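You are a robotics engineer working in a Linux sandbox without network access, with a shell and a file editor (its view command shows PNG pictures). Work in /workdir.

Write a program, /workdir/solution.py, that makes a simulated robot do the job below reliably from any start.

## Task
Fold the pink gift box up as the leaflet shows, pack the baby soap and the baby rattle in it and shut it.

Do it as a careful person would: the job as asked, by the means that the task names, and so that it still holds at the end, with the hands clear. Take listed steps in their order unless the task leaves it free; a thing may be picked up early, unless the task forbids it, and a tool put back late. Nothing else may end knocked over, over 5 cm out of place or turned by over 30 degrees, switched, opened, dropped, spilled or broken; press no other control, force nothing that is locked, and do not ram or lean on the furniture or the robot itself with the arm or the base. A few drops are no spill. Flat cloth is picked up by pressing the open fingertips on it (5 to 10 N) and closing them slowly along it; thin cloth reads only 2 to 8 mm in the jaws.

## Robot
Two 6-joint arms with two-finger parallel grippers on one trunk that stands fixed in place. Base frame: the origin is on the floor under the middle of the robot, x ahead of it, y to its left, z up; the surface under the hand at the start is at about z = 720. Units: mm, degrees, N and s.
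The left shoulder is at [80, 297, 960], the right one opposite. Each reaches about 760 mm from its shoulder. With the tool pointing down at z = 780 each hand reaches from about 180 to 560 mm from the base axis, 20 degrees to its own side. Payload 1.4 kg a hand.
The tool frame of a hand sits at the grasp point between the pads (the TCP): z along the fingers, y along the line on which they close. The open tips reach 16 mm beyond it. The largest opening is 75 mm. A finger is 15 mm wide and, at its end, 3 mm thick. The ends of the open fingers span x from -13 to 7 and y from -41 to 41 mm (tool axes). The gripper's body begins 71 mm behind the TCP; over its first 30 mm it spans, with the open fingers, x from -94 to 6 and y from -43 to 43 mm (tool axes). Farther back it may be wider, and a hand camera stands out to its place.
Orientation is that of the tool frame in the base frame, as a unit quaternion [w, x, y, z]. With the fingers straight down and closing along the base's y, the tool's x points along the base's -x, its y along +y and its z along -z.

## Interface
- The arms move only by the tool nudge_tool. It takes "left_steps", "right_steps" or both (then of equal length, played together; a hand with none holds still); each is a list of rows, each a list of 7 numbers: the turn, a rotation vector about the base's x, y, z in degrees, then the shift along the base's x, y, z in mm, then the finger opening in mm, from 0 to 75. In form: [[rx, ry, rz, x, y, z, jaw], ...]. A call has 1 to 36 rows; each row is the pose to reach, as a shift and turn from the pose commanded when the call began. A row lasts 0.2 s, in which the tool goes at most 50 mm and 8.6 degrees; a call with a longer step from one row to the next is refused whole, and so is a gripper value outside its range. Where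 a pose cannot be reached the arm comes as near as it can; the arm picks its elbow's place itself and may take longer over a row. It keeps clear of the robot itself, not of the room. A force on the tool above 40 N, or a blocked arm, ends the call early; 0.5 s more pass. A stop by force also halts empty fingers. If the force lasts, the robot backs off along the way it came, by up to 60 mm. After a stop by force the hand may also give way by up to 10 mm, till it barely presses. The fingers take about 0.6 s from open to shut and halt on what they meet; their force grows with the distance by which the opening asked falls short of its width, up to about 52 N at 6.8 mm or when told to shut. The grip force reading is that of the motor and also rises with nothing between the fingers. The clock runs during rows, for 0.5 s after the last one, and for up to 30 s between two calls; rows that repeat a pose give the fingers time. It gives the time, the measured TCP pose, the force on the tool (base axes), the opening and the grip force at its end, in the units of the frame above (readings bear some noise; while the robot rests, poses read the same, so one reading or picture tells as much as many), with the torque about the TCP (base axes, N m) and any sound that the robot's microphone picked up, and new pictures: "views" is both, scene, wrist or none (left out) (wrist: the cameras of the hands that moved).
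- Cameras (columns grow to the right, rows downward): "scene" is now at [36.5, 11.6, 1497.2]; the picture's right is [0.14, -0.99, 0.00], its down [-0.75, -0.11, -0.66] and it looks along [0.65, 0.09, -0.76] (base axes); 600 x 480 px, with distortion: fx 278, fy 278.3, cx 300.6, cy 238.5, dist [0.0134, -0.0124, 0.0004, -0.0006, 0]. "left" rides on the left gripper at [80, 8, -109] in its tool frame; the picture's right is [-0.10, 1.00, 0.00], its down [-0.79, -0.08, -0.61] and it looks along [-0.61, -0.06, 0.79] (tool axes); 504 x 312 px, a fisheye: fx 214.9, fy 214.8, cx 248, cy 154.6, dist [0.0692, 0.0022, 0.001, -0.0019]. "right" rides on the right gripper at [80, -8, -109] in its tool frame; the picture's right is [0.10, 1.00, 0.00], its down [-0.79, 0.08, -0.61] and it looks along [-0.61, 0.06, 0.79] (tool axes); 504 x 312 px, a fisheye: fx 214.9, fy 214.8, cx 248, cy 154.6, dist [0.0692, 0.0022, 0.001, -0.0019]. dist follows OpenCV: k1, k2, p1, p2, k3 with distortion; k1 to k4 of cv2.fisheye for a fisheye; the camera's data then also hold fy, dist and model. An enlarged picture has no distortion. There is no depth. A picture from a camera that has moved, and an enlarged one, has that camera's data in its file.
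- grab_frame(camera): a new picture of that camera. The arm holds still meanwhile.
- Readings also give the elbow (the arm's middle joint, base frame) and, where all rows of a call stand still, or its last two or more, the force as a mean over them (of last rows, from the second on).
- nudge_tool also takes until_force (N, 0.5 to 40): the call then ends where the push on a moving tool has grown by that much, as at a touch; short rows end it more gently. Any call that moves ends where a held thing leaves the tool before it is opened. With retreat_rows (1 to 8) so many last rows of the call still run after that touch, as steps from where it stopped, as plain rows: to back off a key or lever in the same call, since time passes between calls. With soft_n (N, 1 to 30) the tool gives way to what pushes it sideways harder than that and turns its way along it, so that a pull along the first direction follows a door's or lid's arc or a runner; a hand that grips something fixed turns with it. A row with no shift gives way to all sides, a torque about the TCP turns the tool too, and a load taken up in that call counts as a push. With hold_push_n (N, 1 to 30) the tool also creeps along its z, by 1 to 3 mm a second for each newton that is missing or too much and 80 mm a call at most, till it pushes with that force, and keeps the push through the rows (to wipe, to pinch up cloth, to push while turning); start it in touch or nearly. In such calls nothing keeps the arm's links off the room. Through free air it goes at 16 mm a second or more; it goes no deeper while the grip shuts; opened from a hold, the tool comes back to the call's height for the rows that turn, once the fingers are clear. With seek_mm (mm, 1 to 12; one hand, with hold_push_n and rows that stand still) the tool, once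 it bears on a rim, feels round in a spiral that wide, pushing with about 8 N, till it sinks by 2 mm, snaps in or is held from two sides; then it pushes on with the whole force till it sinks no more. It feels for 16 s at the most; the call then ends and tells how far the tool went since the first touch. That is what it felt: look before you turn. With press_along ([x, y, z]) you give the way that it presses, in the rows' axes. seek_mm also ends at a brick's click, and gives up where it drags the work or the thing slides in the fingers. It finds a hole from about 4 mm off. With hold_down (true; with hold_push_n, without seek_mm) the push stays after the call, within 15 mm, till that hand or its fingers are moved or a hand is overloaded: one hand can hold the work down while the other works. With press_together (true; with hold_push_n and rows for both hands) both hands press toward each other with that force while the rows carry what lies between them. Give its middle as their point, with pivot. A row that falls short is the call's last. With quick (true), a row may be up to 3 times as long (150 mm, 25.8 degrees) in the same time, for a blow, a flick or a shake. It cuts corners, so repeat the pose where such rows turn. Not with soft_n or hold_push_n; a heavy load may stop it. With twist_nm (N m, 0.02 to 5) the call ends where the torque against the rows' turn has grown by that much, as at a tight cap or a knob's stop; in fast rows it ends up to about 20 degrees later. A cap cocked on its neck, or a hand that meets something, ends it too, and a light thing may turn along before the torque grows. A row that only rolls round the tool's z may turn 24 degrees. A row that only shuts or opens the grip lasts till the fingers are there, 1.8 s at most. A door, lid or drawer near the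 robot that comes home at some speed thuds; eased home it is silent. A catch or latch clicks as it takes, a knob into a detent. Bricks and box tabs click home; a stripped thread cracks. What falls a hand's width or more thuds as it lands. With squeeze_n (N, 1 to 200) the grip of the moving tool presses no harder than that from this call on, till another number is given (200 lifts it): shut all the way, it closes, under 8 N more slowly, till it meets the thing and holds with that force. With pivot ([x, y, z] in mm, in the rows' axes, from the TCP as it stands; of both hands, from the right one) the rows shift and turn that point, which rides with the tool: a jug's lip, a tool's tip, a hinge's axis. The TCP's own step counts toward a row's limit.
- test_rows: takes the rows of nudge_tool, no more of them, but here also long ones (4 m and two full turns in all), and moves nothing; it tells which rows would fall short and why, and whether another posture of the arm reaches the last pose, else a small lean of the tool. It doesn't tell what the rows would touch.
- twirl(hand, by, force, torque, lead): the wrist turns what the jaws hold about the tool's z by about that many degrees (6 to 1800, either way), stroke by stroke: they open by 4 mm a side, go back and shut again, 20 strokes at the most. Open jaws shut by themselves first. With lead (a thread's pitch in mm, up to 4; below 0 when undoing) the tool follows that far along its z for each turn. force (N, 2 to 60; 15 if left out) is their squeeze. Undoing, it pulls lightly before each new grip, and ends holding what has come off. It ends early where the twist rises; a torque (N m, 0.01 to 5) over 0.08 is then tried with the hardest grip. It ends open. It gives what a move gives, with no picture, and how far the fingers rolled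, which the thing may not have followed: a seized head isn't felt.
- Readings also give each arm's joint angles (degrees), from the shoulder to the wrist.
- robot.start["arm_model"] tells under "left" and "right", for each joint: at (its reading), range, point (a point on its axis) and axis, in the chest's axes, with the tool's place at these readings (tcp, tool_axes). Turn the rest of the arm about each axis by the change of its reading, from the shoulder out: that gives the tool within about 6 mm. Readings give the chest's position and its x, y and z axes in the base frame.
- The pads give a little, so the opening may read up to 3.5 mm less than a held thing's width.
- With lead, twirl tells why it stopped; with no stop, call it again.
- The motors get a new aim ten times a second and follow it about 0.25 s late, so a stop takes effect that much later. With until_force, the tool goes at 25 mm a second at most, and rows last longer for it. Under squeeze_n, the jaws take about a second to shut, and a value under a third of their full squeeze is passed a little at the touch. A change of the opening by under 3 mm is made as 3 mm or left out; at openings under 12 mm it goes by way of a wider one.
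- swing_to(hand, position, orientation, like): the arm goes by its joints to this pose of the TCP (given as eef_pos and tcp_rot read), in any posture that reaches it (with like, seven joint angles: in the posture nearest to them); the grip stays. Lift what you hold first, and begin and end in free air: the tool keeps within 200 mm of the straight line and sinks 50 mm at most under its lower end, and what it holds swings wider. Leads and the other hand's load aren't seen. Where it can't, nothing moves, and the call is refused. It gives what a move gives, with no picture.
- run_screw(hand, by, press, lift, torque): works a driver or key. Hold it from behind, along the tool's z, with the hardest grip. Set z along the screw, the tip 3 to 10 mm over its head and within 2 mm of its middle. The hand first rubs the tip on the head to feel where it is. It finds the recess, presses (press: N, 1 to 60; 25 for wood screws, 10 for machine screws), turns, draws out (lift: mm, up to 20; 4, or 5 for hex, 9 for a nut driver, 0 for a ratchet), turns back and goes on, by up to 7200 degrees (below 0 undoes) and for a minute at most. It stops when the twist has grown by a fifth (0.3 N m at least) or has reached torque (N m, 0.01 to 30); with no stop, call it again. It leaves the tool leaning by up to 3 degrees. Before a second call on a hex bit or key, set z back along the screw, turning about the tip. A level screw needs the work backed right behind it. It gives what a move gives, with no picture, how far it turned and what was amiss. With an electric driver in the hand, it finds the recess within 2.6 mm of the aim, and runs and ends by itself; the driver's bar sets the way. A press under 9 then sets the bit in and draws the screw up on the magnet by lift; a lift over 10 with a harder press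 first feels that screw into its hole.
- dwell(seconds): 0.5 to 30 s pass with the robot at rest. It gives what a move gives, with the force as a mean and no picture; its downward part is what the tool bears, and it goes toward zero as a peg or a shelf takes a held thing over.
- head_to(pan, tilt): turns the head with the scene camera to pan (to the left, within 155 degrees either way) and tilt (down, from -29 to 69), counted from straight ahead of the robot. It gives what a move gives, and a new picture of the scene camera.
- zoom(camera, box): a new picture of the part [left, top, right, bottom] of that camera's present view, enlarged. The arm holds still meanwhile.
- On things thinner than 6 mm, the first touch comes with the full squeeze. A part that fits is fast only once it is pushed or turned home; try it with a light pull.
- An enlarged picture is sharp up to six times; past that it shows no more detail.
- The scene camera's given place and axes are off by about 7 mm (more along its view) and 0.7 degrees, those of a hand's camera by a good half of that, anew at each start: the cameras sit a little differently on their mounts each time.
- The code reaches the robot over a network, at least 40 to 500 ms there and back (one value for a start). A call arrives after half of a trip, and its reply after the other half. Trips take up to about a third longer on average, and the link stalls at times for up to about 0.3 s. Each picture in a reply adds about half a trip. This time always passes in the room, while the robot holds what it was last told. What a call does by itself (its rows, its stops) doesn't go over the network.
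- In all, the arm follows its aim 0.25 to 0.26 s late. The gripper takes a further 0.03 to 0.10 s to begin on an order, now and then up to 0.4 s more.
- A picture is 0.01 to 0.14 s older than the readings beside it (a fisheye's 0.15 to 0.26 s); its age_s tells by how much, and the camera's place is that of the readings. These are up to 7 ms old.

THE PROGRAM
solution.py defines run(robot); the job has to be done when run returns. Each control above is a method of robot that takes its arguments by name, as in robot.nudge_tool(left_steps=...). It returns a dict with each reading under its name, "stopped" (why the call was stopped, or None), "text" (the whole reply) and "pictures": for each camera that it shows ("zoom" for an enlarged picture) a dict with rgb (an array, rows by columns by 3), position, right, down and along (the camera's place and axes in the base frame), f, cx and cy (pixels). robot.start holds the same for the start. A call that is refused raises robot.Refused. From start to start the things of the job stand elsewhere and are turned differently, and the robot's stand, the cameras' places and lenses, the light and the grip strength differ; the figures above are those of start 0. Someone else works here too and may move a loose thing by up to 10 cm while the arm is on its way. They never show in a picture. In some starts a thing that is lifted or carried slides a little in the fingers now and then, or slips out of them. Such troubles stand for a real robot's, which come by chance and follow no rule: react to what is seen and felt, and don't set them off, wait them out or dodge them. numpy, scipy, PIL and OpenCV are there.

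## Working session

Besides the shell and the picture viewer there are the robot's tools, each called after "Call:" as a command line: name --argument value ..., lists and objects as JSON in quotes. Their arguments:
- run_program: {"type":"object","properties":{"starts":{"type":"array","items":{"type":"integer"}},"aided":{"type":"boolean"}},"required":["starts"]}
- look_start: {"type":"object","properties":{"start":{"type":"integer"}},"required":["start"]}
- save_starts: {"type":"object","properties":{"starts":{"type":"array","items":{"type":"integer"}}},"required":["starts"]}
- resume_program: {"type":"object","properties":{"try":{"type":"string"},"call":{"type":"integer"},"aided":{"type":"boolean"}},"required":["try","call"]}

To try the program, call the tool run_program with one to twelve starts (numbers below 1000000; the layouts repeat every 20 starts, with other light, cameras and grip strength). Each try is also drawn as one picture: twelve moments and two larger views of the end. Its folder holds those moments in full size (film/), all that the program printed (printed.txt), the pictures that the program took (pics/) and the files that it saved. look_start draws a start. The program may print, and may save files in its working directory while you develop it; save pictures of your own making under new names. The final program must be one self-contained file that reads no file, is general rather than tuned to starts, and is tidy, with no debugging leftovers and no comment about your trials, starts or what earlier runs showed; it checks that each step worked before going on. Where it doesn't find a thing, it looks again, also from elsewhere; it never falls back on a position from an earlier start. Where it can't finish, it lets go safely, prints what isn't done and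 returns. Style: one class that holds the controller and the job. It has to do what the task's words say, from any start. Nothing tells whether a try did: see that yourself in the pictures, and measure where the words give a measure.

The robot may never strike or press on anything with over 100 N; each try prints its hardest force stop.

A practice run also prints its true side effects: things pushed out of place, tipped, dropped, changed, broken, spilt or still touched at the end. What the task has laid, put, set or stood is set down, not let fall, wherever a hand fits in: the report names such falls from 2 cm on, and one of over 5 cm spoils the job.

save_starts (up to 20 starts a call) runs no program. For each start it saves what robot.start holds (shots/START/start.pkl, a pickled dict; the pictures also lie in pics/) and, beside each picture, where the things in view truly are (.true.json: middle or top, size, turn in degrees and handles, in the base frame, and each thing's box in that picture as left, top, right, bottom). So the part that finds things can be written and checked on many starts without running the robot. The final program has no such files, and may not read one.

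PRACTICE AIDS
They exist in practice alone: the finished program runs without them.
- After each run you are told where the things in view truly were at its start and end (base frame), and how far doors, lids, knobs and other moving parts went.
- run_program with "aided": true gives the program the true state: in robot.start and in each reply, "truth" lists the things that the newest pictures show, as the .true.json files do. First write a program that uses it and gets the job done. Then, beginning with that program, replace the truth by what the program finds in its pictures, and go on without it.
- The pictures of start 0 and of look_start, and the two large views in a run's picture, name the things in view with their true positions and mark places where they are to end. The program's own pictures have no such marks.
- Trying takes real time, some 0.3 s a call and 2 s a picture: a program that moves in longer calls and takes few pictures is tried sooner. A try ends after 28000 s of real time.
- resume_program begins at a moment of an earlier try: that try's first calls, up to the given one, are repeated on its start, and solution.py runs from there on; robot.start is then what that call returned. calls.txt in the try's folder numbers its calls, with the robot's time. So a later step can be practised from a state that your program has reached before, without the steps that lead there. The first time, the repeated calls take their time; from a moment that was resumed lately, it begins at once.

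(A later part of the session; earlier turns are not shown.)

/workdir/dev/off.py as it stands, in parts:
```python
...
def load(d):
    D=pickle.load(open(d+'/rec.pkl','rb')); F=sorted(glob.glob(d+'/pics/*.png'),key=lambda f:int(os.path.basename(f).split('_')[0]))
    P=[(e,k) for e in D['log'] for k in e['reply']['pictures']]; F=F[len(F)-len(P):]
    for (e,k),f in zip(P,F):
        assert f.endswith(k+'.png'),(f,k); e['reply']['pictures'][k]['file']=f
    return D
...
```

Call:
run_program --starts '[4,13,19,9]' --aided true

```text
start 4: the program ran to its end; ended at 1658 s after 921 calls; force stops 0; side effects: none; picture: runs/049_start4/film.png
truly, at the start (base frame, mm): pink gift box middle [277.0, -57.0, 721.0], turned 143.0 degrees; baby soap middle [494.0, 169.0, 729.0], turned 52.0 degrees; pink gift box inside top [276.0, -58.0, 723.0], turned 143.0 degrees; baby rattle middle [413.0, -407.0, 729.0], turned 72.0 degrees; right pink door handle screw middle [441.0, 633.0, 884.0], turned to 0.0 degrees (shut 0.0, open 720.0); right pink door pivot pin middle [408.0, 650.0, 866.0], slid to -0.0 (shut 0.0, open 8.0); pink gift box left back ear middle [312.0, -199.0, 721.0], turned to 0.0 degrees (shut 90.0, open 0.0); pink gift box left lid wing middle [248.0, -265.0, 721.0], turned to 0.0 degrees (shut 90.0, open 0.0); screwdriver middle [618.0, 401.0, 733.0], turned 42.0 degrees; pink gift box left side middle [368.0, -125.0, 721.0], turned to -0.0 degrees (shut 90.0, open 0.0); loose right pink cabinet door middle [592.0, 677.0, 855.0], turned 132.0 degrees; pink gift box back wall middle [221.0, -132.0, 721.0], turned to -0.0 degrees (shut 90.0, open 0.0); pink gift box lid middle [168.0, -202.0, 721.0], turned to -0.0 degrees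 (shut 90.0, open 0.0); gift box leaflet middle [626.0, -252.0, 853.0], turned -98.0 degrees; pink gift box lid flap middle [118.0, -269.0, 721.0], turned to 0.0 degrees (shut 90.0, open 0.0); pink gift box left front ear middle [423.0, -51.0, 721.0], turned to -0.0 degrees (shut 90.0, open 0.0)
truly, at the end (base frame, mm): pink gift box middle [369.0, 39.0, 721.0], turned 178.0 degrees; baby rattle middle [336.0, 42.0, 732.0], turned 162.0 degrees; screwdriver middle [580.0, -518.0, 731.0], turned 84.0 degrees; pink gift box wall top middle [371.0, 103.0, 775.0], turned to 82.1 degrees (shut 90.0, open 0.0); screwdriver middle [618.0, 401.0, 733.0], turned 42.0 degrees; pink gift box right front ear middle [314.0, 105.0, 748.0], turned to 89.6 degrees (shut 90.0, open 0.0); pink gift box front wall middle [372.0, 106.0, 748.0], turned to 89.5 degrees (shut 90.0, open 0.0); pink gift box inner wall middle [371.0, 99.0, 749.0], turned to 97.0 degrees (shut 90.0, open 0.0); pink gift box lid flap middle [371.0, 95.0, 752.0], turned to 87.1 degrees (shut 90.0, open 0.0); gift box leaflet middle [626.0, -252.0, 853.0], turned -98.0 degrees; loose right pink cabinet door middle [592.0, 677.0, 855.0], turned 132.0 degrees; pink gift box right side middle [283.0, 42.0, 748.0], turned to 89.3 degrees (shut 90.0, open 0.0); pink gift box right lid wing middle [287.0, 38.0, 754.0], turned to 88.6 degrees (shut 90.0, open 0.0); pink gift box lid middle [369.0, 32.0, 774.0], turned to 92.7 degrees (shut 90.0, open 0.0); pink gift box right back ear middle [310.0, -22.0, 748.0], turned to 89.6 degrees (shut 90.0, open 0.0); pink gift box back wall middle [367.0, -28.0, 748.0], turned to 87.6 degrees (shut 90.0, open 0.0)
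truly, parts that move: right pink door handle screw turns from 0 (shut) to 720 (open) degrees: 0 at the start, 0 to 0 on the way, 0 at the end; right pink door pivot pin slides from 0 (shut) to 8 (open) mm: -0 at the start, -0 to -0 on the way, -0 at the end; pink gift box left back ear turns from 90 (shut) to 0 (open) degrees: 0 at the start, -64.1 to 124.8 on the way, 89.5 at the end; pink gift box left lid wing turns from 90 (shut) to 0 (open) degrees: 0 at the start, 0 to 161.7 on the way, 94.1 at the end; pink gift box left side turns from 90 (shut) to 0 (open) degrees: -0 at the start, -0 to 156.6 on the way, 89.4 at the end; pink gift box back wall turns from 90 (shut) to 0 (open) degrees: -0 at the start, -1 to 90.5 on the way, 87.6 at the end; pink gift box lid turns from 90 (shut) to 0 (open) degrees: -0 at the start, -0 to 92.7 on the way, 92.7 at the end; pink gift box lid flap turns from 90 (shut) to 0 (open) degrees: 0 at the start, 0 to 114 on the way, 87.1 at the end
NOTE 341 557.1 stopped in row 17 (left hand): the arm was blocked (hand on something outside); the comman ['stopped in row 17 (left hand): the arm was blocked (hand on something outside); the commanded pose is now the measured one']
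NOTE 355 579.4 stopped in row 20 (left hand): the arm was blocked (hand on something outside); the comman ['stopped in row 20 (left hand): the arm was blocked (hand on something outside); the commanded pose is now the measured one']
NOTE 610 1056.6 stopped in row 2 (left hand): the held thing left the tool; the commanded pose is now the  ['stopped in row 2 (left hand): the held thing left the tool; the commanded pose is now the measured one']
NOTE 615 1063.8  ['heard: click, click']
The box is folded, packed and shut.

start 13: the program ran to its end; ended at 1502 s after 798 calls; force stops 0; side effects: none; picture: runs/049_start13/film.png
truly, at the start (base frame, mm): pink gift box middle [467.0, -39.0, 721.0], turned 151.0 degrees; baby soap middle [633.0, 181.0, 729.0], turned 73.0 degrees; pink gift box inside top [466.0, -40.0, 723.0], turned 151.0 degrees; baby rattle middle [644.0, -381.0, 729.0], turned 114.0 degrees; pink gift box lid flap middle [339.0, -271.0, 721.0], turned to 0.0 degrees (shut 90.0, open 0.0); pink gift box lid middle [380.0, -198.0, 721.0], turned to -0.0 degrees (shut 90.0, open 0.0); pink gift box left lid wing middle [467.0, -249.0, 721.0], turned to 0.0 degrees (shut 90.0, open 0.0); pink gift box right lid wing middle [289.0, -151.0, 721.0], turned to 0.0 degrees (shut 90.0, open 0.0); loose right pink cabinet door middle [742.0, 677.0, 855.0], turned 132.0 degrees; screwdriver middle [768.0, 401.0, 733.0], turned 42.0 degrees
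truly, at the end (base frame, mm): pink gift box middle [382.0, 43.0, 721.0], turned 179.0 degrees; baby soap middle [401.0, 389.0, 729.0], turned 89.0 degrees; pink gift box inside top [382.0, 42.0, 723.0], turned 179.0 degrees; baby rattle middle [644.0, -381.0, 729.0], turned 114.0 degrees; pink gift box lid flap middle [378.0, -109.0, 871.0], turned to 61.6 degrees (shut 90.0, open 0.0); pink gift box lid middle [378.0, -97.0, 798.0], turned to 43.9 degrees (shut 90.0, open 0.0); pink gift box right lid wing middle [297.0, -79.0, 809.0], turned to 92.7 degrees (shut 90.0, open 0.0); pink gift box wall top middle [383.0, 107.0, 775.0], turned to 84.2 degrees (shut 90.0, open 0.0); pink gift box right front ear middle [326.0, 108.0, 749.0], turned to 89.6 degrees (shut 90.0, open 0.0); pink gift box front wall middle [383.0, 110.0, 748.0], turned to 89.5 degrees (shut 90.0, open 0.0); pink gift box inner wall middle [383.0, 103.0, 749.0], turned to 95.0 degrees (shut 90.0, open 0.0); pink gift box left lid wing middle [459.0, -83.0, 809.0], turned to 94.6 degrees (shut 90.0, open 0.0); pink gift box right side middle [295.0, 45.0, 748.0], turned to 89.0 degrees (shut 90.0, open 0.0); pink gift box back wall middle [379.0, -48.0, 732.0], turned to 22.2 degrees (shut 90.0, open 0.0); pink gift box right back ear middle [322.0, -23.0, 749.0], turned to 81.2 degrees (shut 90.0, open 0.0)
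truly, parts that move: pink gift box lid flap turns from 90 (shut) to 0 (open) degrees: 0 at the start, 0 to 109.4 on the way, 61.6 at the end; pink gift box lid turns from 90 (shut) to 0 (open) degrees: -0 at the start, -0.1 to 80.4 on the way, 43.9 at the end; pink gift box left lid wing turns from 90 (shut) to 0 (open) degrees: 0 at the start, 0 to 160.9 on the way, 94.6 at the end; pink gift box right lid wing turns from 90 (shut) to 0 (open) degrees: 0 at the start, 0 to 157.7 on the way, 92.7 at the end; pink gift box right front ear turns from 90 (shut) to 0 (open) degrees: -0 at the start, -72.7 to 90.9 on the way, 89.6 at the end; pink gift box back wall turns from 90 (shut) to 0 (open) degrees: -0 at the start, -0.3 to 27.8 on the way, 22.2 at the end; pink gift box left back ear turns from 90 (shut) to 0 (open) degrees: 0 at the start, -72.6 to 125.1 on the way, 83.6 at the end; pink gift box right back ear turns from 90 (shut) to 0 (open) degrees: 0 at the start, -72.7 to 139.6 on the way, 81.2 at the end
NOTE 307 538.7 stopped in row 20 (left hand): the arm was blocked (hand on something outside); the comman ['stopped in row 20 (left hand): the arm was blocked (hand on something outside); the commanded pose is now the measured one']
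NOTE 321 563.4 stopped in row 23 (left hand): the arm was blocked (hand on something outside); the comman ['stopped in row 23 (left hand): the arm was blocked (hand on something outside); the commanded pose is now the measured one']
NOTE 322 565.6 stopped in row 5 (left hand): the arm was blocked (hand on something outside); the command ['stopped in row 5 (left hand): the arm was blocked (hand on something outside); the commanded pose is now the measured one']
NOTE 541 997.2 stopped in row 2 (left hand): the held thing left the tool; the commanded pose is now the  ['stopped in row 2 (left hand): the held thing left the tool; the commanded pose is now the measured one']
NOTE 548 1008.2 stopped in row 1 (left hand): the arm was blocked; the commanded pose is now the measured  ['stopped in row 1 (left hand): the arm was blocked; the commanded pose is now the measured one']
NOTE 554 1019.6  ['heard: click, click']
Trouble in the step "raise the back wall": the back wall has not come up
   at call 722
Trouble in the step "raise the back wall": the back wall has not come up
   at call 747
Trouble in the step "raise the back wall": the back wall has not come up
   at call 772
Trouble in the step "raise the back wall": the box is not to be seen as it should be
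   at call 784
Trouble in the step "raise the back wall": the box is not to be seen as it should be
   at call 794
Not done: raise the back wall; pack the things; shut the lid

start 19: the program ran to its end; ended at 1727 s after 994 calls; force stops 0; side effects: none; picture: runs/049_start19/film.png
truly, at the start (base frame, mm): pink gift box middle [283.0, -50.0, 721.0], turned -154.0 degrees; baby soap middle [483.0, 104.0, 729.0], turned -37.0 degrees; pink gift box inside top [284.0, -52.0, 723.0], turned -154.0 degrees; baby rattle middle [494.0, -437.0, 729.0], turned 141.0 degrees; right pink door handle screw middle [441.0, 583.0, 884.0], turned to 0.0 degrees (shut 0.0, open 720.0); right pink door pivot pin middle [408.0, 599.0, 866.0], slid to -0.0 (shut 0.0, open 8.0); loose right pink cabinet door middle [592.0, 627.0, 855.0], turned 132.0 degrees; pink gift box right back ear middle [223.0, -183.0, 721.0], turned to 0.0 degrees (shut 90.0, open 0.0); pink gift box right lid wing middle [274.0, -261.0, 721.0], turned to 0.0 degrees (shut 90.0, open 0.0); pink gift box back wall middle [325.0, -134.0, 721.0], turned to -0.0 degrees (shut 90.0, open 0.0); screwdriver middle [618.0, 351.0, 733.0], turned 42.0 degrees; pink gift box lid middle [364.0, -213.0, 721.0], turned to -0.0 degrees (shut 90.0, open 0.0); pink gift box right side middle [182.0, -101.0, 721.0], turned to -0.0 degrees (shut 90.0, open 0.0); pink gift box lid flap middle [401.0, -288.0, 721.0], turned to 0.0 degrees (shut 90.0, open 0.0); pink gift box left lid wing middle [456.0, -170.0, 721.0], turned to 0.0 degrees (shut 90.0, open 0.0); pink gift box left back ear middle [426.0, -83.0, 721.0], turned to 0.0 degrees (shut 90.0, open 0.0)
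truly, at the end (base frame, mm): pink gift box middle [375.0, 40.0, 721.0], turned 176.0 degrees; baby soap middle [407.0, 36.0, 732.0], turned -1.0 degrees; pink gift box inside top [374.0, 39.0, 723.0], turned 176.0 degrees; baby rattle middle [341.0, 46.0, 732.0], turned 19.0 degrees; screwdriver middle [580.0, -569.0, 731.0], turned 84.0 degrees; pink gift box lid flap middle [367.0, -83.0, 896.0], turned to 31.2 degrees (shut 90.0, open 0.0); loose right pink cabinet door middle [592.0, 627.0, 855.0], turned 132.0 degrees; pink gift box wall top middle [378.0, 104.0, 774.0], turned to 91.3 degrees (shut 90.0, open 0.0); pink gift box right front ear middle [321.0, 107.0, 748.0], turned to 89.6 degrees (shut 90.0, open 0.0); pink gift box lid middle [367.0, -79.0, 815.0], turned to 40.6 degrees (shut 90.0, open 0.0); screwdriver middle [618.0, 351.0, 733.0], turned 42.0 degrees; pink gift box front wall middle [379.0, 107.0, 748.0], turned to 89.5 degrees (shut 90.0, open 0.0); pink gift box inner wall middle [378.0, 100.0, 748.0], turned to 87.9 degrees (shut 90.0, open 0.0); pink gift box right lid wing middle [287.0, -55.0, 822.0], turned to 90.2 degrees (shut 90.0, open 0.0); pink gift box left lid wing middle [449.0, -65.0, 822.0], turned to 93.2 degrees (shut 90.0, open 0.0); pink gift box right side middle [288.0, 46.0, 748.0], turned to 89.9 degrees (shut 90.0, open 0.0)
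truly, parts that move: right pink door handle screw turns from 0 (shut) to 720 (open) degrees: 0 at the start, 0 to 0 on the way, 0 at the end; right pink door pivot pin slides from 0 (shut) to 8 (open) mm: -0 at the start, -0 to -0 on the way, -0 at the end; pink gift box right back ear turns from 90 (shut) to 0 (open) degrees: 0 at the start, -68.6 to 110.3 on the way, 89.4 at the end; pink gift box right lid wing turns from 90 (shut) to 0 (open) degrees: 0 at the start, 0 to 156.4 on the way, 90.2 at the end; pink gift box back wall turns from 90 (shut) to 0 (open) degrees: -0 at the start, -1 to 90.5 on the way, 38.7 at the end; pink gift box lid turns from 90 (shut) to 0 (open) degrees: -0 at the start, -0 to 89.7 on the way, 40.6 at the end; pink gift box right side turns from 90 (shut) to 0 (open) degrees: -0 at the start, -0 to 157.9 on the way, 89.9 at the end; pink gift box lid flap turns from 90 (shut) to 0 (open) degrees: 0 at the start, 0 to 105.4 on the way, 31.2 at the end
NOTE 330 542.8 stopped in row 20 (left hand): the arm was blocked (hand on something outside); the comman ['stopped in row 20 (left hand): the arm was blocked (hand on something outside); the commanded pose is now the measured one']
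NOTE 344 565.8 stopped in row 23 (left hand): the arm was blocked (hand on something outside); the comman ['stopped in row 23 (left hand): the arm was blocked (hand on something outside); the commanded pose is now the measured one']
NOTE 345 567.9 stopped in row 5 (left hand): the arm was blocked (hand on something outside); the command ['stopped in row 5 (left hand): the arm was blocked (hand on something outside); the commanded pose is now the measured one']
Trouble in the step "fold in the ears": an ear does not stay in
   at call 534
NOTE 632 1098.7 stopped in row 2 (left hand): the held thing left the tool; the commanded pose is now the  ['stopped in row 2 (left hand): the held thing left the tool; the commanded pose is now the measured one']
NOTE 659 1149.2  ['heard: click, click']
NOTE 712 1249.6 stopped in row 10 (right hand): the arm was blocked (hand on something outside); the comma ['stopped in row 10 (right hand): the arm was blocked (hand on something outside); the commanded pose is now the measured one']
NOTE 713 1251.3 stopped in row 3 (right hand): the arm was blocked (hand on something outside); the comman ['stopped in row 3 (right hand): the arm was blocked (hand on something outside); the commanded pose is now the measured one']
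Trouble in the step "shut the lid": the lid does not stay shut
   at call 902
Trouble in the step "shut the lid": the flap has stayed outside
   at call 954
Trouble in the step "shut the lid": the box is not to be seen as it should be
   at call 966
Trouble in the step "shut the lid": the box is not to be seen as it should be
   at call 980
Trouble in the step "shut the lid": the box is not to be seen as it should be
   at call 990
Not done: shut the lid

start 9: the program ran to its end; ended at 1549 s after 870 calls; force stops 0; side effects: none; picture: runs/049_start9/film.png
truly, at the start (base frame, mm): pink gift box middle [388.0, 127.0, 721.0], turned 155.0 degrees; baby soap middle [602.0, 291.0, 729.0], turned -119.0 degrees; pink gift box inside top [388.0, 126.0, 723.0], turned 155.0 degrees; baby rattle middle [578.0, -238.0, 729.0], turned 117.0 degrees; cabinet top panel middle [334.0, -715.0, 740.0], turned -94.0 degrees; screwdriver middle [680.0, -369.0, 731.0], turned 84.0 degrees; pink gift box right front ear middle [325.0, 259.0, 721.0], turned to -0.0 degrees (shut 90.0, open 0.0); pink gift box inner wall middle [453.0, 265.0, 721.0], turned to -0.0 degrees (shut 90.0, open 0.0); pink gift box wall top middle [441.0, 239.0, 721.0], turned to -0.0 degrees (shut 90.0, open 0.0); pink gift box front wall middle [428.0, 212.0, 721.0], turned to -0.0 degrees (shut 90.0, open 0.0); pink gift box lid flap middle [276.0, -112.0, 721.0], turned to 0.0 degrees (shut 90.0, open 0.0); pink gift box right side middle [286.0, 175.0, 721.0], turned to -0.0 degrees (shut 90.0, open 0.0)
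truly, at the end (base frame, mm): pink gift box middle [376.0, 35.0, 721.0], turned -180.0 degrees; cabinet top panel middle [334.0, -715.0, 740.0], turned -94.0 degrees; pink gift box wall top middle [376.0, 99.0, 775.0], turned to 89.3 degrees (shut 90.0, open 0.0); pink gift box right front ear middle [318.0, 98.0, 748.0], turned to 89.6 degrees (shut 90.0, open 0.0); pink gift box front wall middle [376.0, 102.0, 748.0], turned to 89.5 degrees (shut 90.0, open 0.0); pink gift box inner wall middle [376.0, 95.0, 748.0], turned to 89.9 degrees (shut 90.0, open 0.0); pink gift box lid flap middle [376.0, 91.0, 751.0], turned to 86.5 degrees (shut 90.0, open 0.0); screwdriver middle [680.0, -369.0, 731.0], turned 84.0 degrees; pink gift box right side middle [290.0, 35.0, 748.0], turned to 89.4 degrees (shut 90.0, open 0.0); pink gift box right lid wing middle [295.0, 30.0, 754.0], turned to 91.2 degrees (shut 90.0, open 0.0); pink gift box lid middle [376.0, 28.0, 774.0], turned to 93.2 degrees (shut 90.0, open 0.0); pink gift box right back ear middle [319.0, -29.0, 748.0], turned to 89.5 degrees (shut 90.0, open 0.0); pink gift box back wall middle [377.0, -32.0, 748.0], turned to 87.7 degrees (shut 90.0, open 0.0)
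truly, parts that move: pink gift box right front ear turns from 90 (shut) to 0 (open) degrees: -0 at the start, -47.3 to 113 on the way, 89.6 at the end; pink gift box inner wall turns from 90 (shut) to 0 (open) degrees: -0 at the start, -0 to 108.8 on the way, 89.9 at the end; pink gift box wall top turns from 90 (shut) to 0 (open) degrees: -0 at the start, -0.1 to 90.8 on the way, 89.3 at the end; pink gift box front wall turns from 90 (shut) to 0 (open) degrees: -0 at the start, -0 to 90.5 on the way, 89.5 at the end; pink gift box lid flap turns from 90 (shut) to 0 (open) degrees: 0 at the start, 0 to 113.7 on the way, 86.5 at the end; pink gift box right side turns from 90 (shut) to 0 (open) degrees: -0 at the start, -0 to 151.6 on the way, 89.4 at the end; pink gift box right back ear turns from 90 (shut) to 0 (open) degrees: 0 at the start, -47.3 to 91.1 on the way, 89.5 at the end; pink gift box left front ear turns from 90 (shut) to 0 (open) degrees: -0 at the start, -57.1 to 126.3 on the way, 89.6 at the end
NOTE 306 480.9 stopped in row 10 (left hand): the arm was blocked (hand on something outside); the comman ['stopped in row 10 (left hand): the arm was blocked (hand on something outside); the commanded pose is now the measured one']
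NOTE 307 482.7 stopped in row 3 (left hand): the arm was blocked (hand on something outside); the command ['stopped in row 3 (left hand): the arm was blocked (hand on something outside); the commanded pose is now the measured one']
NOTE 328 520.5 stopped in row 17 (left hand): the arm was blocked (hand on something outside); the comman ['stopped in row 17 (left hand): the arm was blocked (hand on something outside); the commanded pose is now the measured one']
NOTE 329 522.5 stopped in row 4 (left hand): the arm was blocked (hand on something outside); the command ['stopped in row 4 (left hand): the arm was blocked (hand on something outside); the commanded pose is now the measured one']
NOTE 627 1083.2  ['heard: click, click']
NOTE 680 1185.8 stopped in row 10 (right hand): the arm was blocked (hand on something outside); the comma ['stopped in row 10 (right hand): the arm was blocked (hand on something outside); the commanded pose is now the measured one']
NOTE 681 1187.5 stopped in row 3 (right hand): the arm was blocked (hand on something outside); the comman ['stopped in row 3 (right hand): the arm was blocked (hand on something outside); the commanded pose is now the measured one']
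The box is folded, packed and shut.
```

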